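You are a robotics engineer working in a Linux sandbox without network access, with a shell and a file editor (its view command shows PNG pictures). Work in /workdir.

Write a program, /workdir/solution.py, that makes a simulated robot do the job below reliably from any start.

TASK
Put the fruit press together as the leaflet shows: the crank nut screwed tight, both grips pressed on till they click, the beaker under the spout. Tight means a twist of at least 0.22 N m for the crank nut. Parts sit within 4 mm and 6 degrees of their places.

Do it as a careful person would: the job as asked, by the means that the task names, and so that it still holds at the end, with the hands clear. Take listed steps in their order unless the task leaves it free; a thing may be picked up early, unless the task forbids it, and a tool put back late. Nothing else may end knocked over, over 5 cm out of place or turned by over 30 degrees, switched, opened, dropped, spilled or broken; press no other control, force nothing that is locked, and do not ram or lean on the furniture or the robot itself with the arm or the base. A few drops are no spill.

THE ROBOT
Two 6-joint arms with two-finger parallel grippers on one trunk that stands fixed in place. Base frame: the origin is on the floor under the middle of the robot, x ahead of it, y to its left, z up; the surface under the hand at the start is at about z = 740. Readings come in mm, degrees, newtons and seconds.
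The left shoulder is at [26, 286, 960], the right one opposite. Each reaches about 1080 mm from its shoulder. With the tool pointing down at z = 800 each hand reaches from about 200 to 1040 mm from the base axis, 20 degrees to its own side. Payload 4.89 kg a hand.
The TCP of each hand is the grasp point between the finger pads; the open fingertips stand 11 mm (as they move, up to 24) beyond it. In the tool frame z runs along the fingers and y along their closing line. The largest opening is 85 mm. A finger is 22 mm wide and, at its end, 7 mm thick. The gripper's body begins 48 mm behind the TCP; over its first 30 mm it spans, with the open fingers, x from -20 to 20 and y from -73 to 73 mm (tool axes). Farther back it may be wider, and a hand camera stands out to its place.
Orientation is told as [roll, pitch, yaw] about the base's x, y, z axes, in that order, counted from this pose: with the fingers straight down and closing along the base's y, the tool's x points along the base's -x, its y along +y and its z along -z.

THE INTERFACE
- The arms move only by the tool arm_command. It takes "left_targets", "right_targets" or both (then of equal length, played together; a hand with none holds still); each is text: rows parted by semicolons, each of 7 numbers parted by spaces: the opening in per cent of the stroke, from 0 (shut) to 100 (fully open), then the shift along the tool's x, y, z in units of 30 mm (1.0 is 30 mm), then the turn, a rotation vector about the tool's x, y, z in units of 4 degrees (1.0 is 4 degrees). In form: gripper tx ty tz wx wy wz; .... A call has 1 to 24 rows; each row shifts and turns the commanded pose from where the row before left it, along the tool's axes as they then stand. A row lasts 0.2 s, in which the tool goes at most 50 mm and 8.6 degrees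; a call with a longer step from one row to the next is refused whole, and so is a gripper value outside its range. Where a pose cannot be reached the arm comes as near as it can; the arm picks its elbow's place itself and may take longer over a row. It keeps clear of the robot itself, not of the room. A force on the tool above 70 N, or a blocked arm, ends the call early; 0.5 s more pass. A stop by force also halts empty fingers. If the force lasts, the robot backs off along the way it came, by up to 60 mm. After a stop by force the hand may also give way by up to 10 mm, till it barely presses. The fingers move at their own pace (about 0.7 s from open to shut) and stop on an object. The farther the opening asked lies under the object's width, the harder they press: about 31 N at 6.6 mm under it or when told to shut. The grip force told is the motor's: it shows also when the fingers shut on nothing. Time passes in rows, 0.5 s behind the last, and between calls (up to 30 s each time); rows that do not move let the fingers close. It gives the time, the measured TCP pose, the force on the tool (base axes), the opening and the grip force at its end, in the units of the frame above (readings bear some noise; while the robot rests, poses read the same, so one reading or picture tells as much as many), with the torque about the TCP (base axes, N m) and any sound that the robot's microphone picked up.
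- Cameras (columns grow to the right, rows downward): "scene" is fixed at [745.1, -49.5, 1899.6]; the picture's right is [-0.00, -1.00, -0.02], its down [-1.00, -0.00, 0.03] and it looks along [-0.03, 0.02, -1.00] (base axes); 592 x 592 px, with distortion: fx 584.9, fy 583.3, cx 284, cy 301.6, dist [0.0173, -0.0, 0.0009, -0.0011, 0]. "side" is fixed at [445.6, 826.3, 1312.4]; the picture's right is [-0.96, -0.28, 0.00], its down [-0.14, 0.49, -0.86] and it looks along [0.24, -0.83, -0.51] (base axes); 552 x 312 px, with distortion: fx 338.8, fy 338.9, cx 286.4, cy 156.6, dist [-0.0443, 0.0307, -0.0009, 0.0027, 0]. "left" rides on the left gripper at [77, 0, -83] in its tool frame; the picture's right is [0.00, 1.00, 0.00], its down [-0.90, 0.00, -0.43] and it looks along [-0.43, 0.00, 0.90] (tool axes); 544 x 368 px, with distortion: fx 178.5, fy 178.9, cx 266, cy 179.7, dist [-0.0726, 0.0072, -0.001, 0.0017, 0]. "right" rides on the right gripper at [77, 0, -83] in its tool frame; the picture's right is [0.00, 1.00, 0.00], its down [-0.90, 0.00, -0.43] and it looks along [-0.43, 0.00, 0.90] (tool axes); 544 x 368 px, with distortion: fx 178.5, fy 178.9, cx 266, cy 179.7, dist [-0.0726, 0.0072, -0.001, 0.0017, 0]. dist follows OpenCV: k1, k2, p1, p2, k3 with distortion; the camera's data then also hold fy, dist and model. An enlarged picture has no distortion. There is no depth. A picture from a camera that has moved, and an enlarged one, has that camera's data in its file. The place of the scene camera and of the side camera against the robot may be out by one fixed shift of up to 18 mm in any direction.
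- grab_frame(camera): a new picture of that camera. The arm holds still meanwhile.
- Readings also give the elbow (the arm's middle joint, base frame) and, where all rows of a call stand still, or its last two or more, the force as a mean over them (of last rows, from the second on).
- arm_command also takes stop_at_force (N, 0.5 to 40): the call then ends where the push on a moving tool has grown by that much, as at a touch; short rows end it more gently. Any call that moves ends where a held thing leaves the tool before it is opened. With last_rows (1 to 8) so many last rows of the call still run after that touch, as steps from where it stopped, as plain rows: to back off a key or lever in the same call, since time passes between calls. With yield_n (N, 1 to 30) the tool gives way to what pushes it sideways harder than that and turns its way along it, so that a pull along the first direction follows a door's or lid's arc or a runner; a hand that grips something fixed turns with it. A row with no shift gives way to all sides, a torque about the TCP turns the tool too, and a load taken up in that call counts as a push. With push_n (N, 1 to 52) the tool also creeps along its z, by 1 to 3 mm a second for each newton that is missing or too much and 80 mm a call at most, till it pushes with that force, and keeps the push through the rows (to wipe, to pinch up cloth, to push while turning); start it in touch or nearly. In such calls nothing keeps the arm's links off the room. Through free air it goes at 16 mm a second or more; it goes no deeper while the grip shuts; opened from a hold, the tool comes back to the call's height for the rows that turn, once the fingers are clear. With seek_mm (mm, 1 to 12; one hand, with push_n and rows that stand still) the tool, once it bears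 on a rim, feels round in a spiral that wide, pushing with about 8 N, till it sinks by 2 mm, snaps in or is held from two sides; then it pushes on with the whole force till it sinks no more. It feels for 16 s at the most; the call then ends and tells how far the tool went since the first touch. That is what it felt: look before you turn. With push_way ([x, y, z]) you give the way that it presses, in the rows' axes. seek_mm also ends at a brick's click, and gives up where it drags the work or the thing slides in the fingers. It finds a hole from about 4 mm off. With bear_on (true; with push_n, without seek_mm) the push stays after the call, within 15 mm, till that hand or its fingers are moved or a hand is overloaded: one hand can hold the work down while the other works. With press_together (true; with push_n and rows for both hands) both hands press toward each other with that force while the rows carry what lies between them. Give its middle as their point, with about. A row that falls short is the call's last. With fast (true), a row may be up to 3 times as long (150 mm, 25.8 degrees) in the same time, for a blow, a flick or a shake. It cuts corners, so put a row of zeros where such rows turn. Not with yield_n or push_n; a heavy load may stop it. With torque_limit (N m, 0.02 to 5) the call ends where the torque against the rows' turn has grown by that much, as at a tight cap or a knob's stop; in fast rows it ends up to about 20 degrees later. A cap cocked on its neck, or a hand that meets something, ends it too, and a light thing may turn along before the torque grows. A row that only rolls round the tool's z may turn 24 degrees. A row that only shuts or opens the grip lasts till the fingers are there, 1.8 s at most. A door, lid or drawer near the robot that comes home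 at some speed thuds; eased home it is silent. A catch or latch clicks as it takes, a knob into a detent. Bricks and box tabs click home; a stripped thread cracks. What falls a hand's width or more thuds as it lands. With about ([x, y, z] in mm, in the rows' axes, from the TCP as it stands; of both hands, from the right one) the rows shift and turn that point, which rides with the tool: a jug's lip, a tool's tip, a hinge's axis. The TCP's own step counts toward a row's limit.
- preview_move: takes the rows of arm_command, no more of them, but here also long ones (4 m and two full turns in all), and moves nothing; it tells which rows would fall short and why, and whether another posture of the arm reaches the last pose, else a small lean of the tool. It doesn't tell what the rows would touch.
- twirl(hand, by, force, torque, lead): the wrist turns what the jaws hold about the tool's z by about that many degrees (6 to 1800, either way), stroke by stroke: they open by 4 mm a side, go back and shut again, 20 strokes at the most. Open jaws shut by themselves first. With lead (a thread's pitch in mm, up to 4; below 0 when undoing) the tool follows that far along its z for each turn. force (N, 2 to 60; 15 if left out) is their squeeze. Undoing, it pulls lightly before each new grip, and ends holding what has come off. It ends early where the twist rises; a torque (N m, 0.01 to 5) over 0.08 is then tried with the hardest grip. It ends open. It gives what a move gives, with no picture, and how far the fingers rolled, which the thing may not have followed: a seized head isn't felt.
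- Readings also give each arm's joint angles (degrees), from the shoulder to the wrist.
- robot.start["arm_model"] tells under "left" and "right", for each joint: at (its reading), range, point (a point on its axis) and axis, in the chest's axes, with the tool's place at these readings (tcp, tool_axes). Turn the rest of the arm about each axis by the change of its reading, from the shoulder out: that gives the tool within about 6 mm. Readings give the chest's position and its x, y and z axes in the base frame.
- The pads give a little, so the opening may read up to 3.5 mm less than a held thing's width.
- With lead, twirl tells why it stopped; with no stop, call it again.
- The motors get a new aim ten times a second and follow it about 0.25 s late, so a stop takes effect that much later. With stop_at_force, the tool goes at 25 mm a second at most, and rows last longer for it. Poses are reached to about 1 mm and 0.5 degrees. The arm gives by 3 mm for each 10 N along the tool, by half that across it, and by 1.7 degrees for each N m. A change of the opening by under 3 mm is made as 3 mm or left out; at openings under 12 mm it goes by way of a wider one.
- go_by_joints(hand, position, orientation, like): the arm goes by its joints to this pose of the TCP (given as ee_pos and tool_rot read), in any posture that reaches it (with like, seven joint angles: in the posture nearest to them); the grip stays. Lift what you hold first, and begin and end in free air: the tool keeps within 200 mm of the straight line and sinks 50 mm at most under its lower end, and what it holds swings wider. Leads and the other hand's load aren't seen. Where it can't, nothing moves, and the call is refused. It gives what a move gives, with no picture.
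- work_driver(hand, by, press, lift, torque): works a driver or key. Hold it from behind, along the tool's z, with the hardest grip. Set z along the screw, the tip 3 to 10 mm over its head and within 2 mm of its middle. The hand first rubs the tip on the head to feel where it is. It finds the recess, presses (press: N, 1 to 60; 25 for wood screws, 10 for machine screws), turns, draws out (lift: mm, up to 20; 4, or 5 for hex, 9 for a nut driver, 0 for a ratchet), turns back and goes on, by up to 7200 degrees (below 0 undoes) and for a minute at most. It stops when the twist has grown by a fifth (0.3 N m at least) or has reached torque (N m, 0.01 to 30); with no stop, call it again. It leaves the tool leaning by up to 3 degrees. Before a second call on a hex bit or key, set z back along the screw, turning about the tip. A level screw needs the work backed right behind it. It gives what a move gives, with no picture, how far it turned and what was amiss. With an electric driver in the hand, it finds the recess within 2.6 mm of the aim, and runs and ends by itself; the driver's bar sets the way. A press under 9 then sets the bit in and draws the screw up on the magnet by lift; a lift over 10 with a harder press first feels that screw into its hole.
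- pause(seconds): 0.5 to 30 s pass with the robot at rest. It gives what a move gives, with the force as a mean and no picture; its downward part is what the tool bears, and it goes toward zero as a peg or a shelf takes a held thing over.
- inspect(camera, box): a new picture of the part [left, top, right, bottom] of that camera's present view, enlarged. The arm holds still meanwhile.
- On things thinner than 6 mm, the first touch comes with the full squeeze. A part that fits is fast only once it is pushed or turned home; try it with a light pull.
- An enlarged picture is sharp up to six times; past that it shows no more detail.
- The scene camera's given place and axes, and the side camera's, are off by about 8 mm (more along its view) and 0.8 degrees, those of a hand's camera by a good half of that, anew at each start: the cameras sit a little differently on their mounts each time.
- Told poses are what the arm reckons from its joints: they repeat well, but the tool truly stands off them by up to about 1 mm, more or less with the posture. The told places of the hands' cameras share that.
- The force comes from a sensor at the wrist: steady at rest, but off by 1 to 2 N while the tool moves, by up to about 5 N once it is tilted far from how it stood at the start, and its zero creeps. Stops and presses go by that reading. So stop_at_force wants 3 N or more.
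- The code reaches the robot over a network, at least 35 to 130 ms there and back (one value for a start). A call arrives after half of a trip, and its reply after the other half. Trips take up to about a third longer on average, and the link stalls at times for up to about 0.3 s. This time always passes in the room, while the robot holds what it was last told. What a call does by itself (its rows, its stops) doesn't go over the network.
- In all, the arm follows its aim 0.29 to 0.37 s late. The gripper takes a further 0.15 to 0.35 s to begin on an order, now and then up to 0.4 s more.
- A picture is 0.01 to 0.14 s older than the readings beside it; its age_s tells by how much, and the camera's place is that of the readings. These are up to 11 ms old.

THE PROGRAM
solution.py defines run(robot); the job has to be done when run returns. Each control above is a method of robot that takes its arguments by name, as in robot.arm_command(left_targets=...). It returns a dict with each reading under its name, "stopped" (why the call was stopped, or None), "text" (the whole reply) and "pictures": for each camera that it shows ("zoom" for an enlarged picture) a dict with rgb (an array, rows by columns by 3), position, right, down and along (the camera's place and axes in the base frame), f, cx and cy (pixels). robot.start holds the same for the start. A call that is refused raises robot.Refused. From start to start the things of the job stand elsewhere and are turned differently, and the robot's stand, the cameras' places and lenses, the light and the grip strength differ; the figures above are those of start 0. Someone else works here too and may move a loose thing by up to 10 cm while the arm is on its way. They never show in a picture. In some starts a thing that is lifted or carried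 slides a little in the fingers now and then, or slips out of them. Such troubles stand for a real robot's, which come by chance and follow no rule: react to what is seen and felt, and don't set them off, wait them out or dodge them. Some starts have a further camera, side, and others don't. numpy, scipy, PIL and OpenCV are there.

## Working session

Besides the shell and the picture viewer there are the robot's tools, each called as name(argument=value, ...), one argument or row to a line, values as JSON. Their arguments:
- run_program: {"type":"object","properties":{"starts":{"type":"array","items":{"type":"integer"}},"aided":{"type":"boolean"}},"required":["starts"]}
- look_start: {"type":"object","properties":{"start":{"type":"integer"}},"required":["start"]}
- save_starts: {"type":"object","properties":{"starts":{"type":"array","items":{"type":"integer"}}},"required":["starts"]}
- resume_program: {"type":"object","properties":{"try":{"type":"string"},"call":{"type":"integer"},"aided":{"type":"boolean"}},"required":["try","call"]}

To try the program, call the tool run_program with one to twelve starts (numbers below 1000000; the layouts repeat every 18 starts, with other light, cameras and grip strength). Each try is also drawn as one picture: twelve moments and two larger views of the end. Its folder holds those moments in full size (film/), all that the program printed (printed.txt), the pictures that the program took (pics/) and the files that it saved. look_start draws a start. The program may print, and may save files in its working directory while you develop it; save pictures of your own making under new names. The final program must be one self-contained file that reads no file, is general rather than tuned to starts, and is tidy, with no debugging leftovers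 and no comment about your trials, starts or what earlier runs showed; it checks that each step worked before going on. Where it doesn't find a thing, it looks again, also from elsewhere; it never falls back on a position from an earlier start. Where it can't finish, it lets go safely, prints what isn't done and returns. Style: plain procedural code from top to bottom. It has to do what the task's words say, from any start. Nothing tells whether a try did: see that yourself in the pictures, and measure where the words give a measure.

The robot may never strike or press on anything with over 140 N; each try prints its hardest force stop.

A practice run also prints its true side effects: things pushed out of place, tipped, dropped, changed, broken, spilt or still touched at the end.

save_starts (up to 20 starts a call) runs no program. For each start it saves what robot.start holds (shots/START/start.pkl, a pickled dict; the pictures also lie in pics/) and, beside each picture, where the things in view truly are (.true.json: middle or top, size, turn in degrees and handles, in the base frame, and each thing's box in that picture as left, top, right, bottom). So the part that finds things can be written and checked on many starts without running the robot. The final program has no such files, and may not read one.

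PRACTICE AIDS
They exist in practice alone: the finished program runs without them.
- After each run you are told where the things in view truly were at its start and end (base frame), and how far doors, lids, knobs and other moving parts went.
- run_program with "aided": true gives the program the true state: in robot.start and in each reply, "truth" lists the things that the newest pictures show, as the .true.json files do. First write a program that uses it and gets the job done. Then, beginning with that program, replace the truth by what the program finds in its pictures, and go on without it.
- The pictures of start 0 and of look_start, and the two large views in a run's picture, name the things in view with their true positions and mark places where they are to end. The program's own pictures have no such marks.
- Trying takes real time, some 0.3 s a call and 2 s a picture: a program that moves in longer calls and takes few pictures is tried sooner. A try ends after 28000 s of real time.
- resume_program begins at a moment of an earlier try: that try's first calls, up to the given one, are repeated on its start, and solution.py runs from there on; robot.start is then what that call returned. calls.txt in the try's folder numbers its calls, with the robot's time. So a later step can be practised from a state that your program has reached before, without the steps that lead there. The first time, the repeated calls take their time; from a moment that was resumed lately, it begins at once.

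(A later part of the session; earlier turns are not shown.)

```bash
cd /workdir && cat src/40_camera.py src/45_calibrate.py src/50_edges.py src/55_fit.py
```

```text
# ---------------------------------------------------------------- cameras

def told_pose(picture):
    T = shift(picture["position"])
    axes = np.stack([picture["right"], picture["down"], picture["along"]], 1)
    T[:3, :3] = Rotation.from_matrix(axes).as_matrix()
    return T


def project(view, points):
    p = apply(view.back, points)
    return view.centre + view.f * p[..., :2] / np.maximum(p[..., 2:], 1.0)


def rays(view, pixels):
    p = (np.asarray(pixels, float) - view.centre) / view.f
    return np.concatenate([p, np.ones_like(p[..., :1])], -1) @ view.pose[:3, :3].T


def at_height(view, pixels, z):
    d = rays(view, pixels)
    return view.eye + d * ((z - view.eye[2]) / d[..., 2])[..., None]


def seat(view):
    """Set a view's pose from its told pose and what is known of the camera's true mounting."""
    view.pose = view.told @ state.trim[view.camera]
    view.back, view.eye = inv(view.pose), view.pose[:3, 3]
    return view


def snap(camera, point, radius):
    """An enlarged picture round a point, reaching about radius above and below it."""
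    lens = state.lenses[camera]
    told = told_pose(lens) if camera not in HANDS else state.aim[camera] @ state.mount[camera]
    p = apply(inv(told @ state.trim[camera]), np.asarray(point, float))
    size = np.array(lens["rgb"].shape[1::-1], float)
    half = size / size[1] * max(radius / p[2], size[1] / 12 / lens["f"])
    corners = p[:2] / p[2] + half * [[-1, -1], [1, -1], [-1, 1], [1, 1]]
    k1, k2 = lens.get("dist", (0, 0))[:2]
    square = (corners**2).sum(1, keepdims=True)
    corners = np.clip([lens["cx"], lens["cy"]] + lens["f"] * corners * (1 + k1 * square + k2 * square**2), 0, size)
    area = corners[[0, 2], 0].max(), corners[:2, 1].max(), corners[[1, 3], 0].min(), corners[2:, 1].min()
    if min(area[2] - area[0], area[3] - area[1]) < 20:
        raise Setback("a place is outside the camera's view")
    picture = ask("inspect", camera=camera, box=[int(round(v)) for v in area])["pictures"]["zoom"]
    view = Record(camera=camera, told=told_pose(picture), f=picture["f"], rgb=np.ascontiguousarray(picture["rgb"]),
                  centre=np.array([picture["cx"], picture["cy"]]), scale=picture["f"] / np.linalg.norm(p),
                  body=np.vstack([body_balls(hand, joints(hand), width(hand)) for hand in HANDS]))
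    return seat(view)


def viewpoint(hand, point, direction, reach, rolls=range(-150, 181, 30), margin=25.0):
    """The easiest clear tool pose from which the hand's camera looks at a point along a direction."""
    options = []
    for roll, aside in itertools.product(rolls, (13, 3, 23)):
        T = frame(point - unit(direction) * reach, direction, -X) @ turn(Z, roll) @ turn(Y, aside) @ shift(-state.mount[hand][:3, 3])
        q = joints_for(hand, T)
        if q is not None:
            options.append((effort(hand, q) + 0.3 * abs(roll) + 2 * abs(aside - 13), T, q))
    solids, other = obstacles(), fellow(hand)
    for _, T, q in sorted(options, key=lambda option: option[0]):
        if room(hand, q, solids, other) > margin:
            return T
    return None


def downward(lean, azimuth):
    """A direction that leans from straight down toward an azimuth."""
    return apply(turn(Z, azimuth) @ turn(Y, -lean), -Z)


def look(hand, point, direction, reach, radius, **options):
    """Go and take one enlarged picture. Returns a list of that view, empty if it can't be had."""
    T = viewpoint(hand, np.asarray(point, float), direction, reach, **options)
    if T is None:
        return []
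    travel(hand, T)
    return [snap(hand, point, radius)]


def look_around(hand, point, reach, radius, lean=19.0, count=3, start=0.0):
    """Views of a point from several sides, as far as the arm can get there."""
    views = []
    for azimuth in start + np.arange(count) * 360 / count:
        for tilt, swerve, scale in ((1, 0, 1), (1, 30, 0.85), (1, -30, 0.85), (0.5, 0, 0.85), (0.5, 0, 1.3), (0.1, 0, 0.85)):
            found = look(hand, point, downward(lean * tilt, azimuth + swerve), reach * scale, radius)
            views += found
            if found:
                break
    return views

# ---------------------------------------------------------------- true mounting of the cameras

def meeting_points(eyes, directions, track):
    """For each track, the point nearest to all of its rays."""
    d = unit(directions)
    across = np.eye(3) - d[:, :, None] * d[:, None, :]
    A, b = np.zeros((track.max() + 1, 3, 3)) + 1e-9 * np.eye(3), np.zeros((track.max() + 1, 3, 1))
    np.add.at(A, track, across)
    np.add.at(b, track, across @ eyes[:, :, None])
    return np.linalg.solve(A, b)[:, :, 0]


def feature_tracks(views):
    """Sightings of spots that show in three views or more: view number, pixel and spot number of each."""
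    sift, matcher = cv2.SIFT_create(1000, contrastThreshold=0.02, enable_precise_upscale=True), cv2.BFMatcher()
    found = [sift.detectAndCompute(cv2.cvtColor(view.rgb, cv2.COLOR_RGB2GRAY), None) for view in views]
    seen_in = np.concatenate([np.full(len(keys), i) for i, (keys, _) in enumerate(found)])
    pixels = np.array([key.pt for keys, _ in found for key in keys])
    first, links = np.searchsorted(seen_in, range(len(views))), []
    for i, j in itertools.combinations(range(len(views)), 2):
        if min(len(found[i][0]), len(found[j][0])) < 10:
            continue
        matches = matcher.knnMatch(found[i][1], found[j][1], k=2)
        good = np.array([(first[i] + m.queryIdx, first[j] + m.trainIdx) for m, n in matches if m.distance < 0.7 * n.distance])
        if len(good) < 8:
            continue
        normal = unit(np.cross(rays(views[i], pixels[good[:, 0]]), rays(views[j], pixels[good[:, 1]])))
        miss = normal @ (views[j].eye - views[i].eye)
        links += list(good[(np.abs(miss) < 40) & (np.abs(miss - np.median(miss)) < 6)])
    if not links:
        raise Setback("the cameras see nothing in common")
    graph = sparse.coo_matrix((np.ones(len(links)), np.transpose(links)), shape=(len(pixels),) * 2)
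    track = sparse.csgraph.connected_components(graph, directed=False)[1]
    count = np.bincount(track)
    views_count = np.bincount(np.unique(np.c_[track, seen_in], axis=0)[:, 0])
    keep = ((count >= 3) & (count == views_count))[track]
    return seen_in[keep], pixels[keep], np.unique(track[keep], return_inverse=True)[1]


def calibrate(views):
    """Bundle adjustment: find how each camera really sits, such that the rays to the same spots meet."""
    seen_in, pixels, track = feature_tracks(views)
    cameras = sorted({view.camera for view in views})
    owner = np.array([cameras.index(view.camera) for view in views])
    doubt = [[5, 5, 9] + [0.5] * 3 if camera in HANDS else [15] * 3 + [1] * 3 for camera in cameras]
    doubt = np.ravel(doubt + [[0.2] * 3 + [0.03] * 3 if view.camera in HANDS else [0.01] * 6 for view in views])
    f = np.array([view.f for view in views])[seen_in, None]
    sight = np.c_[(pixels - np.array([view.centre for view in views])[seen_in]) / f, np.ones(len(f))]
    values = np.zeros(len(doubt))
    for tolerance in (8, 4, 2, 1, 1, 0.7, 0.7, 0.7):
        parts = values.reshape(-1, 6)
        poses = np.array([view.told @ twist(parts[k] + own) for view, k, own in zip(views, owner, parts[len(cameras):])])[seen_in]
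        R, eyes = poses[:, :3, :3], poses[:, :3, 3]
        spots = meeting_points(eyes, np.einsum("nij,nj->ni", R, sight), track)
        p = np.einsum("nji,nj->ni", R, spots[track] - eyes)
        depth = np.maximum(p[:, 2:], 50)
        miss = f * (p[:, :2] / depth - sight[:, :2])
        worst = np.zeros(len(spots))
        np.maximum.at(worst, track, np.linalg.norm(miss, axis=1))
        trust = (np.abs(spots[track, 2] - 860) < 190) / (1 + (worst[track] / tolerance / 2) ** 2) / tolerance
        lens = np.concatenate([np.broadcast_to(np.eye(2), (len(p), 2, 2)), -(p[:, :2] / depth)[:, :, None]], 2) * (f / depth * trust[:, None])[:, :, None]
        by_view = np.concatenate([-lens, np.radians(np.cross(lens, p[:, None]))], 2)
        J = np.zeros((len(p), 2, len(parts), 6))
        J[np.arange(len(p)), :, owner[seen_in]] = J[np.arange(len(p)), :, len(cameras) + seen_in] = by_view
        J, by_spot = J.reshape(len(p), 2, -1), lens @ R.transpose(0, 2, 1)
        spot_block, mixed = np.zeros((len(spots), 3, 3)) + 1e-6 * np.eye(3), np.zeros((len(spots), 3, len(values)))
        np.add.at(spot_block, track, by_spot.transpose(0, 2, 1) @ by_spot)
        np.add.at(mixed, track, by_spot.transpose(0, 2, 1) @ J)
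        J = (J - by_spot @ np.linalg.solve(spot_block, mixed)[track]).reshape(-1, len(values))
        normal = J.T @ J + np.diag(doubt**-2.0)
        values -= np.linalg.solve(normal, J.T @ (miss * trust[:, None]).ravel() + values / doubt**2)
    for camera, v in zip(cameras, values.reshape(-1, 6)):
        state.trim[camera] = twist(v)
    for view in views:
        seat(view)
    spread = np.sqrt(np.diag(np.linalg.inv(normal))).reshape(-1, 6)
    return max(spread[cameras.index(hand), :3].max() for hand in HANDS if hand in cameras)


# ---------------------------------------------------------------- edges in pictures

BINS = 12
ANGLE_WEIGHT = 3.5


def robot_depth(view):
    """For each pixel of a picture, how far off the robot's own body is; infinite where it does not show."""
    height, breadth = view.rgb.shape[:2]
    sight = unit(rays(view, np.mgrid[1.5:breadth:4, 1.5:height:4].T)).astype(np.float32)
    body = view.body[np.linalg.norm(view.body[:, :3] - view.eye, axis=1) > view.body[:, 3] + 28]
    offset = (body[:, :3] - view.eye).astype(np.float32)
    along = sight @ offset.T
    chord = along**2 - ((offset**2).sum(1) - (body[:, 3] + 1.5) ** 2).astype(np.float32)
    depth = np.where((chord > 0) & (along > 0), along - np.sqrt(np.abs(chord)), np.inf).min(2, initial=np.inf)
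    return cv2.resize(depth, (breadth, height), interpolation=cv2.INTER_NEAREST)


def study(view):
    """Find the sharp colour edges of a view to a fraction of a pixel, and index them by place and direction."""
    if hasattr(view, "tree"):
        return view
    image = cv2.GaussianBlur(view.rgb.astype(np.float32), (0, 0), 0.9)
    image = np.log(image + 30)
    grey = image.mean(2, keepdims=True)
    image = grey + 1.4 * (image - grey)
    gx, gy = (cv2.Scharr(image, -1, *order) / 32 for order in ((1, 0), (0, 1)))
    xx, xy, yy = (gx * gx).mean(2), (gx * gy).mean(2), (gy * gy).mean(2)
    strength = np.sqrt((xx + yy) / 2 + np.hypot((xx - yy) / 2, xy))
    angle = 0.5 * np.arctan2(cv2.GaussianBlur(2 * xy, (0, 0), 1.2), cv2.GaussianBlur(xx - yy, (0, 0), 1.2))
    nx, ny = np.cos(angle), np.sin(angle)
    rows, columns = np.indices(strength.shape, np.float32)
    beside = {k: cv2.remap(strength, columns + k * nx, rows + k * ny, cv2.INTER_LINEAR, borderMode=cv2.BORDER_REPLICATE) for k in (-3, -1, 1, 3)}
    view.depth = robot_depth(view)
    view.masked = np.isfinite(view.depth)
    peak = (strength >= beside[1]) & (strength > beside[-1])
    sharp = strength - np.minimum(beside[3], beside[-3]) / 2 - (beside[3] + beside[-3]) / 4
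    peak &= sharp > 0.3 * strength
    weak, strong = peak & (sharp > 0.0045), peak & (sharp > 0.011)
    labels, _ = ndimage.label(weak, np.ones((3, 3)))
    kept = (np.bincount(labels[strong], minlength=labels.max() + 1) >= 3) & (np.bincount(labels.ravel()) >= 7)
    edge = weak & kept[labels]
    offset = 0.5 * (beside[1] - beside[-1])[edge] / (2 * strength - beside[1] - beside[-1])[edge]
    view.normals = np.c_[nx[edge], ny[edge]]
    view.cells = np.nonzero(edge)
    view.edges = np.c_[columns[edge], rows[edge]] + offset[:, None] * view.normals
    view.angles = angle[edge] % np.pi
    view.tree = cKDTree(edge_keys(view.edges, view.angles))
    view.claimed = np.zeros(len(view.edges), bool)
    map_edges(view)
    return view


def map_edges(view):
    """For each direction, a half-size map of how near the unclaimed edges are, less the mean round about."""
    blur, maps = max(1.2, 1.25 * view.scale), []
    for k in range(BINS):
        alike = (np.abs((view.angles - k * np.pi / BINS + np.pi / 2) % np.pi - np.pi / 2) < 1.1 * np.pi / BINS) & ~view.claimed
        free = np.ones(view.masked[::2, ::2].shape, np.uint8)
        free[view.cells[0][alike] // 2, view.cells[1][alike] // 2] = 0
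        close = np.exp(-np.minimum(cv2.distanceTransform(free, cv2.DIST_L2, 3), 50) / blur)
        maps.append(close - cv2.blur(close, (int(10 * blur) | 1,) * 2))
    view.pull = np.where(view.masked[::2, ::2], -128, np.rint(100 * np.array(maps))).astype(np.int8)


def edge_keys(pixels, angles):
    return np.c_[pixels, ANGLE_WEIGHT * np.cos(2 * angles), ANGLE_WEIGHT * np.sin(2 * angles)]



# ---------------------------------------------------------------- fitting shapes to edges
# A shape's outline is a table with one row for each short piece of edge: point, direction and the normals of its two faces.
# The flank of a round body is given by a point on its axis, with its radius and flare in the last two columns.

def edge_rows(a, b, face_a, face_b, pitch):
    a, b = np.asarray(a, float), np.asarray(b, float)
    count = max(1, int(round(np.linalg.norm(b - a) / pitch)))
    points = a + (b - a) * ((np.arange(count) + 0.5) / count)[:, None]
    return np.c_[points, np.tile(np.r_[unit(b - a), face_a, face_b, 0, 0], (count, 1))]


def prism(corners, low, high, pitch=5.0, sides=True):
    """Outline of an upright prism on an anticlockwise polygon; without sides, of its top alone."""
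    corners = np.c_[corners, np.zeros(len(corners))]
    normals = unit(np.cross(np.roll(corners, -1, 0) - corners, Z))
    rows = []
    for a, b, before, normal in zip(corners, np.roll(corners, -1, 0), np.roll(normals, 1, 0), normals):
        rows.append(edge_rows(a + high * Z, b + high * Z, Z, normal, pitch))
        if sides:
            rows += [edge_rows(a + low * Z, b + low * Z, -Z, normal, pitch), edge_rows(a + low * Z, a + high * Z, before, normal, pitch)]
    return np.vstack(rows)


def rectangle(x, y):
    return np.array([[x, y], [-x, y], [-x, -y], [x, -y]], float)


def ring(radius, z, face_a=(0, 1), face_b=(0, 1), pitch=4.0):
    """Outline of a circle whose faces have these normals (outward, upward)."""
    angles = np.linspace(0, 2 * np.pi, int(np.clip(2 * np.pi * radius / pitch, 10, 72)), endpoint=False)
    out = np.c_[np.cos(angles), np.sin(angles), 0 * angles]
    return np.c_[out * radius + z * Z, np.cross(Z, out), out * face_a[0] + face_a[1] * Z, out * face_b[0] + face_b[1] * Z, 0 * out[:, :2]]


def lathe(profile, pitch=4.0):
    """Outline of a turned shape, from its profile of (radius, height) corners, bottom to top."""
    profile = np.array(profile, float)
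    normals = unit(np.diff(profile, axis=0)[:, ::-1] * [1, -1])
    rows = [ring(r, z, before, after, pitch) for (r, z), before, after in zip(profile[1:], normals, normals[1:]) if before @ after < 0.6]
    for (r0, z0), (r1, z1), side in [(a, b, side) for a, b in zip(profile, profile[1:]) for side in (-1, 1) if b[1] - a[1] > 3]:
        rows.append(edge_rows(z0 * Z, z1 * Z, X, -X, pitch))
        rows[-1][:, 12], rows[-1][:, 13] = side * np.interp(rows[-1][:, 2], [z0, z1], [r0, r1]), side * (r1 - r0) / (z1 - z0)
    return np.vstack(rows)


def placed_outline(T, outline):
    turned = outline[:, :12].reshape(-1, 4, 3) @ T[:3, :3].T
    turned[:, 0] += T[:3, 3]
    return np.c_[turned.reshape(-1, 12), outline[:, 12:]]


def shape_of(outline, solids):
    """A shape: its outline, the solids that fill it, points all over it, and its measures."""
    points = np.vstack([outline[:, :3] + outline[:, 12:13] * side for side in (X, Y)])
    middle, half = (points.max(0) + points.min(0)) / 2, (points.max(0) - points.min(0)) / 2
    grid = np.stack(np.meshgrid(*[np.linspace(-h, h, int(min(h, 60) / 2) + 2) for h in half]), -1).reshape(-1, 3) + middle
    skin = np.unique(np.vstack([points, grid[distance(solids, grid) < 0.1]]), axis=0)
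    coarse = skin[np.unique(np.round(skin / 16), axis=0, return_index=True)[1]]
    return Record(outline=np.random.default_rng(0).permutation(outline), solids=solids, middle=middle, half=np.round(half),
                  skin=skin, balls=np.c_[coarse, np.full(len(coarse), 5.0)], reach=np.linalg.norm(points, axis=1).max())


def hidden(points, eye, solids):
    """Which points lie behind one of the solids, seen from the eye."""
    sight, blocked = unit(eye - points), np.zeros(len(points), bool)
    offset = np.reshape([s.pose[:3, 3] for s in solids], (-1, 1, 3)) - points
    nearest, reach = (offset * sight).sum(2), np.reshape([s.reach for s in solids], (-1, 1))
    close = (reach**2 - (offset**2).sum(2) + nearest**2 > 0) & (nearest > -reach)
    for k in np.flatnonzero(close.any(1)):
        s, which = solids[k], np.flatnonzero(close[k] & ~blocked)
        p, d = apply(s.back, points[which]), sight[which] @ s.pose[:3, :3] + 1e-9
        low, high = (-s.half + 0.6 - p) / d, (s.half - 0.6 - p) / d
        enter, leave = np.minimum(low, high).max(1, initial=1.0), np.maximum(low, high).min(1)
        through = leave > enter
        if s.bore is not None and through.any():
            stops = p[:, None, :2] + d[:, None, :2] * (enter[:, None] + np.outer(leave - enter, np.arange(9) / 8))[:, :, None]
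            radii = np.hypot(stops[..., 0], stops[..., 1])
            through &= (radii.min(1) < s.half[0] - 0.6) & (radii.max(1) > s.bore + 0.6)
        blocked[which] = through
    return blocked


def in_sight(view, points):
    """Which points are inside a picture and not behind the robot."""
    height, breadth = view.depth.shape
    column, row = np.rint(np.clip(project(view, points), 0, [breadth - 1, height - 1])).astype(int).T
    inside = (row > 2) & (row < height - 3) & (column > 2) & (column < breadth - 3)
    return inside & (np.linalg.norm(points - view.eye, axis=1) < view.depth[row, column])


def pixel_size(view, point):
    return np.linalg.norm(point - view.eye) / view.f


def showing(views, point, spare=0.0):
    """The views in which a point appears."""
    halves = [np.array(view.rgb.shape[1::-1]) / 2 for view in views]
    return [study(view) for view, half in zip(views, halves) if np.all(np.abs(project(view, point) - half) < half + spare / pixel_size(view, point))]


def visible(shape, T, view, solids):
    """Points and directions, in the shape's own frame, of the pieces of its outline that a view should show."""
    rows, eye = shape.outline, apply(inv(T), view.eye)
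    side, sight = unit(np.cross(Z, eye)), unit(eye - rows[:, :3])
    facing = ((rows[:, 6:9] * sight).sum(1) > 0) | ((rows[:, 9:12] * sight).sum(1) > 0)
    rows = rows[facing & (np.abs((rows[:, 3:6] * sight).sum(1)) < 0.96)]
    pieces = np.c_[rows[:, :3] + rows[:, 12:13] * side, rows[:, 3:6] + rows[:, 13:] * side]
    pieces = pieces[in_sight(view, apply(T, pieces[:, :3]))]
    pieces = pieces[~hidden(pieces[:, :3], eye, shape.solids)]
    return pieces[~hidden(apply(T, pieces[:, :3]), view.eye, near(solids, T[:3, 3], 200 + shape.reach))]


def misfits(view, T, pieces, reach):
    """For pieces of edge: normals in the picture, pixel offsets to the nearest like edge (inf if none), and its number."""
    pixels = project(view, apply(T, pieces[:, :3]))
    normals = unit((project(view, apply(T, pieces[:, :3] + pieces[:, 3:])) - pixels)[:, ::-1] * [-1, 1])
    index = view.tree.query(edge_keys(pixels, np.arctan2(normals[:, 1], normals[:, 0])), distance_upper_bound=reach + 2.2)[1]
    index = np.minimum(index, len(view.edges) - 1)
    offset = view.edges[index] - pixels
    alike = (np.abs((view.normals[index] * normals).sum(1)) > 0.93) & (np.linalg.norm(offset, axis=1) < reach + 1.5)
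    return normals, np.where(alike, (offset * normals).sum(1), np.inf), index


def refine(shape, T, views, solids=(), reaches=(4, 3, 2, 1.5, 1, 1, 0.7), stiffness=(0.02,) * 6):
    """Shift and turn a shape until its outline lies on the edges of all views. Stiffness holds its own axes back."""
    views = showing(views, T[:3, 3], shape.reach)
    for step, reach in enumerate(reaches):
        if step % 4 == 0:
            seen = [visible(shape, T, view, solids) for view in views]
        normal, pull = np.diag(np.array(stiffness, float)), np.zeros(6)
        for view, pieces in zip(views, seen):
            size = pixel_size(view, T[:3, 3])
            normals, offset, _ = misfits(view, T, pieces, max(1.5 * reach / size, 1.5))
            points, normals, offset = (v[np.isfinite(offset)] for v in (pieces[:, :3], normals, offset))
            p = apply(view.back @ T, points)
            gradient = np.c_[normals, -(normals * p[:, :2]).sum(1) / p[:, 2]] * view.f / p[:, 2:] @ (view.back @ T)[:3, :3]
            J = np.c_[gradient, np.radians(np.cross(points, gradient))]
            weight = 1 / (1 + (offset / max(0.6 * reach / size, 0.6)) ** 2) ** 2
            normal += J.T @ (J * weight[:, None])
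            pull += J.T @ (offset * weight)
        T = T @ twist(np.linalg.solve(normal, pull))
    return T


def support(shape, T, views, solids=(), claim=False, least=300):
    """The share of the shape's visible outline that lies on unclaimed edges; it is less if under least pieces show."""
    hits, counts = [0.0], [0]
    for view in showing(views, T[:3, 3], shape.reach):
        _, offset, index = misfits(view, T, visible(shape, T, view, solids), 2.5)
        size = pixel_size(view, T[:3, 3])
        hits.append(np.exp(-0.5 * (offset / max(0.9, 0.6 / size)) ** 2) @ ~view.claimed[index])
        counts.append(len(offset))
        owned = index[np.abs(offset) < max(1.5, 1 / size)]
        if claim and len(owned):
            gap, owner = cKDTree(view.tree.data[owned]).query(view.tree.data, distance_upper_bound=3.5 / size)
            close = np.flatnonzero(np.isfinite(gap))
            owner = owned[owner[close]]
            view.claimed[close] |= np.abs(((view.edges[close] - view.edges[owner]) * view.normals[owner]).sum(1)) < 1.2
    return sum(hits) / max(sum(counts) + 10, min(1.4 * len(shape.outline), least))
```

```bash
cd /workdir && cat src/60_shapes.py src/65_search.py
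```

```text
# ---------------------------------------------------------------- the parts, each in its own frame with z along its axis

HOME = np.eye(4)
FLOOR, SOCKET_TOP, SOCKET_RADIUS, SPINDLE_TOP, RING_PLACE, PIN_PLACE = 66.0, 84.0, 65.0, 213.0, 130.0, 52.0


def turned_part(profile, solids, rings=()):
    return shape_of(np.vstack([lathe(profile)] + [ring(*r) for r in rings]), solids)


def press_shape():
    decagon = np.array([apply(turn(Z, 18 + 36 * k), X)[:2] for k in range(10)]) / np.cos(np.radians(18))
    foot = np.array([[-75, -80], [72, -80], [162, -28], [162, 28], [72, 80], [-75, 80]], float)
    outline = [lathe([(0, FLOOR), (91.2, FLOOR), (91.2, 78), (86, 78), (86, FLOOR)]), prism(56.5 * decagon, 0, FLOOR, sides=False),
               prism(foot, 0, 5.5, sides=False), lathe([(7, FLOOR), (7, 122)]), ring(3.75, SPINDLE_TOP, pitch=1.5)]
    outline += [placed_outline(turn(Z, 36 * k) @ shift(SOCKET_RADIUS, 0, 0), prism(rectangle(8.3, 17.9), FLOOR, SOCKET_TOP, sides=False)) for k in range(10)]
    outline += [placed_outline(shift(RING_PLACE, 0, 0), ring(r, z)) for r, z in ((26, 9.7), (23.2, 9))]
    solids = [tube(HOME, 91.5, 58, FLOOR), tube(HOME, 91.5, FLOOR, 78, 86), tube(HOME, 75, FLOOR, SOCKET_TOP, 57), tube(HOME, 7, FLOOR, SPINDLE_TOP),
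              box(shift(-1.5, 0, 3), [73.5, 80, 3]), box(shift(116, 0, 3), [46, 28, 3]), tube(shift(RING_PLACE, 0, 0), 26, 6, 10, 23),
              box(shift(102, 0, 66), [12, 4.5, 4.5]), box(shift(117, 0, 62), [4.5, 4.5, 7])]
    for side in (-1, 1):
        solids += [box(shift(117, 54 * side, 3) @ turn(Z, -30 * side) @ shift(0, -24 * side, 0), [52, 24, 3])]
        solids += [tube(shift(x, 55 * side, 0), 10, 6, 58) for x in (-42, 42)]
    return shape_of(np.vstack(outline), solids)


def board_shape():
    outline, solids = [prism(rectangle(175, 430), -12, 0, 12, sides=False)], [box(shift(0, 0, -6), [175, 430, 6])]
    for x, y in itertools.product((-140, -68), range(142, 400, 62)):
        outline += [placed_outline(shift(x, y, 0), prism(rectangle(a, b), 0, 16, 7, sides=False)) for a, b in ((11, 21.5), (7, 17.5))]
        solids += [box(shift(x + side, y, 8), [2.5, 21.5, 8]) for side in (-8.5, 8.5)] + [box(shift(x, y + side, 8), [11, 2.5, 8]) for side in (-19, 19)]
    return shape_of(np.vstack(outline), solids)


def stave_shape():
    ends, flanks = (prism(rectangle(15.3, 4.8), -54.8, 54.8, pitch) for pitch in (3, 6))
    return shape_of(np.vstack([ends[ends[:, 5] == 0], flanks[flanks[:, 5] > 0]]), [box(HOME, [15.5, 5, 55])])


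def crank_shape():
    outline, solids = [lathe([(0, 0), (16, 0), (16, 26), (7, 26), (7, 24)])], [tube(HOME, 16, 0, 26, 7), box(shift(0, 0, 9), [PIN_PLACE, 5, 5])]
    for T in (HOME, turn(Z, 180)):
        pin = T @ shift(PIN_PLACE, 0, 0)
        outline += [placed_outline(pin, lathe([(0, 4), (11, 4), (11, 14), (0, 14)])), placed_outline(pin, ring(2.8, 26))]
        outline += [placed_outline(T, edge_rows([16, 5 * side, z], [42, 5 * side, z], Y * side, Z * np.sign(z - 9), 4)) for side in (-1, 1) for z in (4, 14)]
        solids += [tube(pin, 11, 4, 14), tube(pin, 4, 14, 26)]
    return shape_of(np.vstack(outline), solids)


PRESS, BOARD = press_shape(), board_shape()
BOARD_UNDER_PRESS = turn(Z, 180) @ shift(-50, 0, 0)
SHAPES = {
    "disc": turned_part([(0, 0), (54, 0), (54, 6), (16, 6), (16, 20), (9.5, 20), (7.5, 18)], [tube(HOME, 54, 0, 6, 7.5), tube(HOME, 16, 6, 20, 7.5)],
                        [(r, 6) for r in (23.2, 24.8, 32.2, 33.8, 40.2, 41.8, 48.2, 49.8)]),
    "plate": turned_part([(0, 0), (54, 0), (54, 8), (21, 8), (21, 26), (9.5, 26), (7.5, 24)], [tube(HOME, 54, 0, 8, 7.5), tube(HOME, 21, 8, 26, 7.5)]),
    "block": turned_part([(0, 0), (24, 0), (24, 36), (9.7, 36), (7.7, 34)], [tube(HOME, 24, 0, 36, 7.5)], [(7.7, 34)]),
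    "stave": stave_shape(),
    "hoop": turned_part([(74, 0), (77.3, 0), (77.3, 19), (64, 19), (64, 15)], [tube(HOME, 77.3, 0, 19, 73), tube(HOME, 77.3, 15, 19, 64)]),
    "washer": turned_part([(0, 0), (20, 0), (20, 10), (9.7, 10), (7.7, 8)], [tube(HOME, 20, 0, 10, 7.5)], [(7.7, 8)]),
    "crank": crank_shape(),
    "grip": shape_of(np.vstack([lathe([(0, 0), (10, 0), (10, 11.5), (11.6, 26), (10.4, 34), (4, 38.5), (0, 38.5)], 3), ring(4, 0, (0, -1), (0, -1))]),
                     [tube(HOME, 10, 0, 16, 4), tube(HOME, 11.4, 16, 33), tube(HOME, 7, 33, 38.5)]),
    "beaker": turned_part([(0, 0), (22, 0), (22.5, 40), (20.3, 40), (19.5, 3), (0, 3)], [tube(HOME, 22.3, 0, 40, 20), tube(HOME, 22, 0, 3)]),
}
COUNTS = {"disc": 1, "plate": 1, "block": 2, "stave": 10, "hoop": 1, "washer": 1, "crank": 1, "grip": 2, "beaker": 1}


# ---------------------------------------------------------------- searching pictures for shapes

UPRIGHT = (0.02, 0.02, 0.02, 1e5, 1e5, 0.02)
LEAST_SUPPORT = 0.3
ROD = shape_of(edge_rows(-16 * Z, 16 * Z, X, -X, 4), [])


def rate(shape, poses, views, count):
    """For many poses at once, how well count pieces of the shape's outline match the edges of the views."""
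    poses, total, weight = poses.astype(np.float32), np.zeros(len(poses)), np.full(len(poses), 0.7 * count)
    middles = poses[:, :3, 3].copy()
    for view in views if len(poses) else []:
        size, back = np.array(view.rgb.shape[1::-1]), view.back.astype(np.float32)
        seen = np.abs(project(view, middles) - size / 2) - size / 2 < 0.5 * shape.reach / pixel_size(view, middles[0])
        which = np.flatnonzero(seen[:, 0] & seen[:, 1])
        if len(which) == 0:
            continue
        C = back[:3] @ poses[which]
        eye = -np.einsum("nji,nj->ni", C[:, :, :3], C[:, :, 3])
        rows = shape.outline[:4 * count].astype(np.float32)

        def facing(eyes):
            return np.logical_or(*(eyes @ rows[:, k:k + 3].T > (rows[:, k:k + 3] * rows[:, :3]).sum(1) for k in (6, 9)))

        rows = rows[facing(eye[::len(eye) // 12 + 1]).any(0)][:count]
        side = (C[:, :, 1] * eye[:, :1] - C[:, :, 0] * eye[:, 1:2]) / (np.hypot(eye[:, :1], eye[:, 1:2]) + 1)
        C = np.concatenate([C, side[:, :, None]], 2).transpose(1, 0, 2)
        p, d = C @ np.c_[rows[:, :3], 1 + 0 * rows[:, 0], rows[:, 12]].T, C @ np.c_[rows[:, 3:6], 0 * rows[:, 0], rows[:, 13]].T
        x, y = p[0] / p[2], p[1] / p[2]
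        bins = (cv2.phase(y * d[2] - d[1], d[0] - x * d[2]) * (BINS / np.pi) + 0.5).astype(np.int32) % BINS
        column, row = ((float(view.f) / 2 * v + float(c + 0.5) / 2).astype(np.int32) for v, c in zip((x, y), view.centre))
        counted = facing(eye) & (column > 0) & (column < size[0] // 2) & (row > 0) & (row < size[1] // 2)
        pull = study(view).pull
        pull = pull.take((bins * pull.shape[1] + row) * pull.shape[2] + column, mode="clip")
        counted &= pull > -128
        total[which] += (pull * counted).sum(1)
        weight[which] += counted.sum(1)
    return total / weight / 100


def best_of(shape, poses, views, count, keep):
    scores = np.concatenate([rate(shape, poses[i:i + 8000], views, count) for i in range(0, len(poses), 8000)])
    return poses[np.argsort(-scores)[:keep]]


def distinct(shape, poses, keep, spacing):
    """Numbers of the first poses that differ from all before them."""
    marks = np.concatenate([poses[:, :3, 3], np.einsum("nij,j,nkj->nik", poses[:, :3, :3], shape.half, poses[:, :3, :3]).reshape(-1, 9)], 1)
    chosen, left = [], np.arange(len(poses))
    while len(left) and len(chosen) < keep:
        chosen.append(left[0])
        left = left[np.linalg.norm(marks[left] - marks[left[0]], axis=1) > spacing]
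    return chosen


def jiggle(shape, poses, views, sizes, tries=40):
    """Improve each pose by trying small random changes; the best ones come first."""
    random = np.random.default_rng(1)
    for size in sizes:
        steps = random.normal(size=(tries, 6)) * size * np.r_[1, 1, 1, 57.3 / np.hypot(np.roll(shape.half, 1), np.roll(shape.half, 2))]
        steps = np.array([shift(shape.middle) @ twist(v) @ shift(-shape.middle) for v in steps * (np.arange(tries) > 0)[:, None]])
        options = poses[:, None] @ steps
        scores = rate(shape, options.reshape(-1, 4, 4), views, 60).reshape(len(poses), tries)
        poses = options[np.arange(len(poses)), scores.argmax(1)][np.argsort(-scores.max(1))]
    return poses


def spread_over(places, orientations):
    poses = np.tile(np.array(orientations, np.float32), (len(places), 1, 1, 1))
    poses[:, :, :3, 3] += places[:, None]
    return poses.reshape(-1, 4, 4)


def level_grid(low, high, pitch, z):
    return np.stack(np.meshgrid(np.arange(low[0], high[0], pitch), np.arange(low[1], high[1], pitch), [z], indexing="ij"), -1).reshape(-1, 3)


def find_press(views, rough, yaw):
    """The pose of the press, which stands near a rough place and is turned about so far."""
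    places = level_grid(rough - 130, rough + 130, 3, TABLE_TOP + 12)
    poses = best_of(PRESS, best_of(PRESS, spread_over(places, [turn(Z, yaw)]), views, 60, 400), views, 400, 3)
    poses = spread_over(poses[:, :3, 3], [turn(Z, yaw + more) for more in range(-18, 18, 2)])
    return refine(PRESS, best_of(PRESS, poses, views, 400, 1)[0].astype(float), views, stiffness=UPRIGHT)


def find_bench(views, rough):
    """The press, and the board that it stands on. Returns how well the press shows."""
    T = find_press(views, rough, 180)
    T = best_of(BOARD, np.array([T @ turn(Z, yaw) @ BOARD_UNDER_PRESS for yaw in range(0, 360, 36)]), views, 400, 1)[0] @ inv(BOARD_UNDER_PRESS)
    state.press = refine(PRESS, T, views, stiffness=UPRIGHT)
    state.board = refine(BOARD, state.press @ BOARD_UNDER_PRESS, views, moved(PRESS.solids, state.press), stiffness=UPRIGHT)
    return support(PRESS, state.press, views)


def ground(points):
    """Height of the board, or of the table beside it, under the points."""
    local = apply(inv(state.board), points)
    return state.board[2, 3] - 12.0 * np.any(np.abs(local[..., :2]) > BOARD.solids[0].half[:2], axis=-1)


def resting_poses(kind, places):
    """Ways in which a part may rest at the places: on level ground, or tipped over the board's edge."""
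    shape = SHAPES[kind]
    level = [HOME]
    if kind == "crank":
        level = [turn(Z, yaw) for yaw in range(0, 180, 10)]
    if kind == "grip" or (kind in ("block", "beaker") and kind in state.missed):
        level += [turn(Z, yaw) @ turn(Y, 87 if kind == "grip" else 90) @ shift(0, 0, -19) for yaw in range(0, 360, 18)]
    rim = places[np.ptp(ground(places[:, None] + 0.9 * shape.half[0] * np.array([X, Y, -X, -Y])), axis=1) > 0]
    tipped = [turn(axis, angle * 12 / shape.half[0]) for axis in (X, Y, -X, -Y) for angle in (30, 45, 60)] if kind not in ("grip", "crank") else []
    for T in level:
        yield spread_over(places - apply(T, shape.skin)[:, 2].min() * Z, [T])
    for T in tipped if len(rim) else []:
        points = rim[:, None] + apply(T, shape.skin[::len(shape.skin) // 60])
        yield spread_over(rim + (ground(points) - points[..., 2]).max(1)[:, None] * Z, [T])


def straight_edges(view):
    """End points of the long straight edges of a view that nothing has claimed."""
    found, least = [], 20 * view.scale
    for k in range(BINS):
        off_angle = (view.angles - k * np.pi / BINS + np.pi / 2) % np.pi - np.pi / 2
        members = np.flatnonzero((np.abs(off_angle) < np.pi / BINS) & ~view.claimed)
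        links = cKDTree(view.edges[members]).query_pairs(4.5, output_type="ndarray")
        sideways = ((view.edges[members[links[:, 0]]] - view.edges[members[links[:, 1]]]) * view.normals[members[links[:, 0]]]).sum(1)
        links = links[np.abs(sideways) < 0.8]
        label = sparse.csgraph.connected_components(sparse.coo_matrix((np.ones(len(links)), links.T), shape=(len(members),) * 2), directed=False)[1]
        for group in np.flatnonzero(np.bincount(label) > 0.5 * least):
            own = members[label == group]
            middle = view.edges[own].mean(0)
            _, spread, (along, _) = np.linalg.svd(view.edges[own] - middle, full_matrices=False)
            ends = (view.edges[own] - middle) @ along
            if np.ptp(ends) > least and spread[1] < 0.9 * np.sqrt(len(own)) and abs(np.median(off_angle[own])) < 0.56 * np.pi / BINS:
                found.append(middle + np.outer([ends.min(), ends.max()], along))
    return np.reshape(found, (-1, 2, 2))


def edges_in_space(views, solids):
    """End points of straight edges that two views agree on and that stand clear of the solids."""
    sights, found = [unit(rays(view, straight_edges(view))) for view in views], [np.zeros((0, 2, 3))]
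    planes = [unit(np.cross(d[:, 0], d[:, 1])) for d in sights]
    middles = [at_height(view, np.array(view.rgb.shape[1::-1]) / 2, TABLE_TOP + 30) for view in views]
    for i, j in itertools.combinations(range(len(views)), 2):
        if np.linalg.norm(middles[i] - middles[j]) > 230:
            continue
        ends = []
        for a, b in ((i, j), (j, i)):
            depth = (planes[b] @ (views[b].eye - views[a].eye))[None, :, None] / (np.einsum("aek,bk->abe", sights[a], planes[b]) + 1e-9)
            ends.append(views[a].eye + depth[..., None] * sights[a][:, None])
        ends = np.concatenate([ends[0], ends[1].transpose(1, 0, 2, 3)], 2)[np.abs(planes[i] @ planes[j].T) < 0.98]
        ends = ends[np.all(np.abs(ends[..., 2] - TABLE_TOP - 68) < 70, 1)]
        along = unit(ends[:, 1] - ends[:, 0])
        t = np.einsum("nek,nk->ne", ends - ends[:, :1], along)
        overlap = np.minimum(t[:, 1], t[:, 2:].max(1)) - np.maximum(0, t[:, 2:].min(1))
        good = (np.ptp(t, axis=1) < 122) & (overlap > np.maximum(18, 0.3 * np.ptp(t, axis=1)))
        found.append((ends[:, :1] + along[:, None] * np.stack([t.min(1), t.max(1)], 1)[:, :, None])[good])
    found = np.vstack(found)
    return found[distance(solids, found.mean(1)) > 3]


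def grounded(poses):
    """Poses of staves, the steep ones slid along their length till they stand on the ground; and how high each one floats."""
    corners = np.einsum("...ij,kj->...ki", poses[..., :3, :], np.array(list(itertools.product((-15, 15), (-5, 5), (-55, 55), (1,))), float))
    height = (corners[..., 2] - ground(corners)).min(-1)
    steep = (np.abs(poses[..., 2, 2]) > 0.6) & (np.linalg.norm(poses[..., :2, 3] - state.press[:2, 3], axis=-1) > 80)
    poses[steep, :3, 3] -= poses[steep, :3, 2] * (height[steep] / poses[steep, 2, 2])[:, None]
    return poses, np.where(steep, 0, height)


def stave_guesses(views, solids, inside):
    """For each clear straight edge in space, the best way for it to be a long edge of a stave."""
    ends = edges_in_space(views, solids)
    ends = ends[inside(ends.mean(1), 40)]
    if len(ends) == 0:
        return np.zeros((0, 4, 4))
    poses, lengths = frame(ends.mean(1), ends[:, 1] - ends[:, 0]), np.linalg.norm(ends[:, 1] - ends[:, 0], axis=1)
    order = np.argsort(-rate(ROD, poses, views, 8) * np.sqrt(lengths))[:2000]
    order = order[distinct(ROD, poses[order], 160, 9)]
    rolls = np.array([turn(Z, roll) @ shift(15.3, 4.8 * side, 0) for roll in range(0, 360, 15) for side in (-1, 1)])
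    slides = np.array([[shift(0, 0, k * (110 - length) / 4) for k in range(-2, 3)] for length in lengths[order]])
    options = (poses[order, None, None] @ slides[:, :, None] @ rolls).reshape(len(order), -1, 4, 4)
    for count, variants in ((40, [shift(0, 0, z) for z in range(-24, 25, 3)]), (90, [HOME])):
        options, height = grounded(options)
        over_press = np.linalg.norm(options[..., :2, 3] - state.press[:2, 3], axis=-1) < 95
        scores, possible = np.full(height.shape, -1.0), (height > -6) & ((height < 36) | over_press)
        scores[possible] = rate(SHAPES["stave"], options[possible], views, count)
        options = options[np.arange(len(order)), scores.argmax(1), None] @ np.array(variants)
    return options[np.argsort(-scores.max(1)), 0]


def guesses(kind, views, solids, places, inside):
    shape = SHAPES[kind]
    if kind == "stave":
        poses, keep = stave_guesses(views, solids, inside), 36
    else:
        poses, keep = np.vstack([best_of(shape, poses, views, 12, 400) for poses in resting_poses(kind, places)]), 3 + 2 * COUNTS[kind]
        poses = best_of(shape, poses, views, 60, 1000)
    if len(poses):
        poses = jiggle(shape, poses[distinct(shape, poses, 3 * keep, 7)], views, (2.0, 1.2))
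        poses = poses[distinct(shape, poses, keep, 6)]
    return [T.astype(float) for T in poses]


def solids_of(parts):
    return [s for part in parts for s in moved(SHAPES[part.kind].solids, part.pose)]


def could_lie(part, solids):
    """Whether a part neither sticks in the solids nor floats above them."""
    points = apply(part.pose, SHAPES[part.kind].skin)
    gap = np.minimum(distance(near(solids, part.pose[:3, 3], 120), points), points[:, 2] - state.board[2, 3] + 12).min()
    return gap > -3.2 and (gap < 3 or (points[:, 2] - ground(points)).min() < 34)


def find_parts(views, wanted, known, earlier, centre, radius):
    """The wanted numbers of parts of each kind, as far as they show within a radius of a centre."""
    def inside(points, spare=0.0):
        local = apply(inv(state.board), points)
        return (np.linalg.norm((points - centre)[..., :2], axis=-1) < radius + spare) & np.all(np.abs(local[..., :2]) < [218, 560], axis=-1)

    for view in map(study, views):
        view.claimed = view.masked[view.cells] | ~inside(at_height(view, view.edges, TABLE_TOP + 12), 1e3)
    solids, found = moved(PRESS.solids, state.press) + moved(BOARD.solids, state.board) + solids_of(known), []
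    for shape, T in [(PRESS, state.press), (BOARD, state.board)] + [(SHAPES[part.kind], part.pose) for part in known]:
        support(shape, T, views, solids, claim=True)
    places = level_grid(centre - radius, centre + radius, 4, 0)
    places = places[inside(places)]
    places[:, 2] = ground(places)
    rounds = [([], 0.5), ([kind for kind in wanted if kind != "stave"], 0.42), (["stave"], 0.5), (["stave"], LEAST_SUPPORT)]
    options = [Record(kind=part.kind, pose=part.pose, fresh=True) for part in earlier]
    for kinds, least in rounds:
        kinds = [kind for kind in kinds if sum(part.kind == kind for part in found) < wanted.get(kind, 0)]
        for view in views if kinds else []:
            map_edges(view)
        options += [Record(kind=kind, pose=T, fresh=True) for kind in kinds for T in guesses(kind, views, solids, places, inside)]
        while True:
            options = [part for part in options if sum(other.kind == part.kind for other in found) < wanted.get(part.kind, 0)]
            for part in options:
                if part.fresh:
                    part.pose = refine(SHAPES[part.kind], part.pose, views, solids)
                    part.score, part.fresh = support(SHAPES[part.kind], part.pose, views, solids), False
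            options = [part for part in options if part.score > 0.12 and could_lie(part, solids) and inside(part.pose[:3, 3])]
            best = max(options, key=lambda part: part.score, default=None)
            if best is None or best.score < least:
                break
            support(SHAPES[best.kind], best.pose, views, solids, claim=True)
            found, solids = found + [best], solids + solids_of([best])
            options = [part for part in options if part is not best and could_lie(part, solids)]
            for part in options:
                if np.linalg.norm(part.pose[:3, 3] - best.pose[:3, 3]) < 130:
                    part.score = support(SHAPES[part.kind], part.pose, views, solids)
    return found
```

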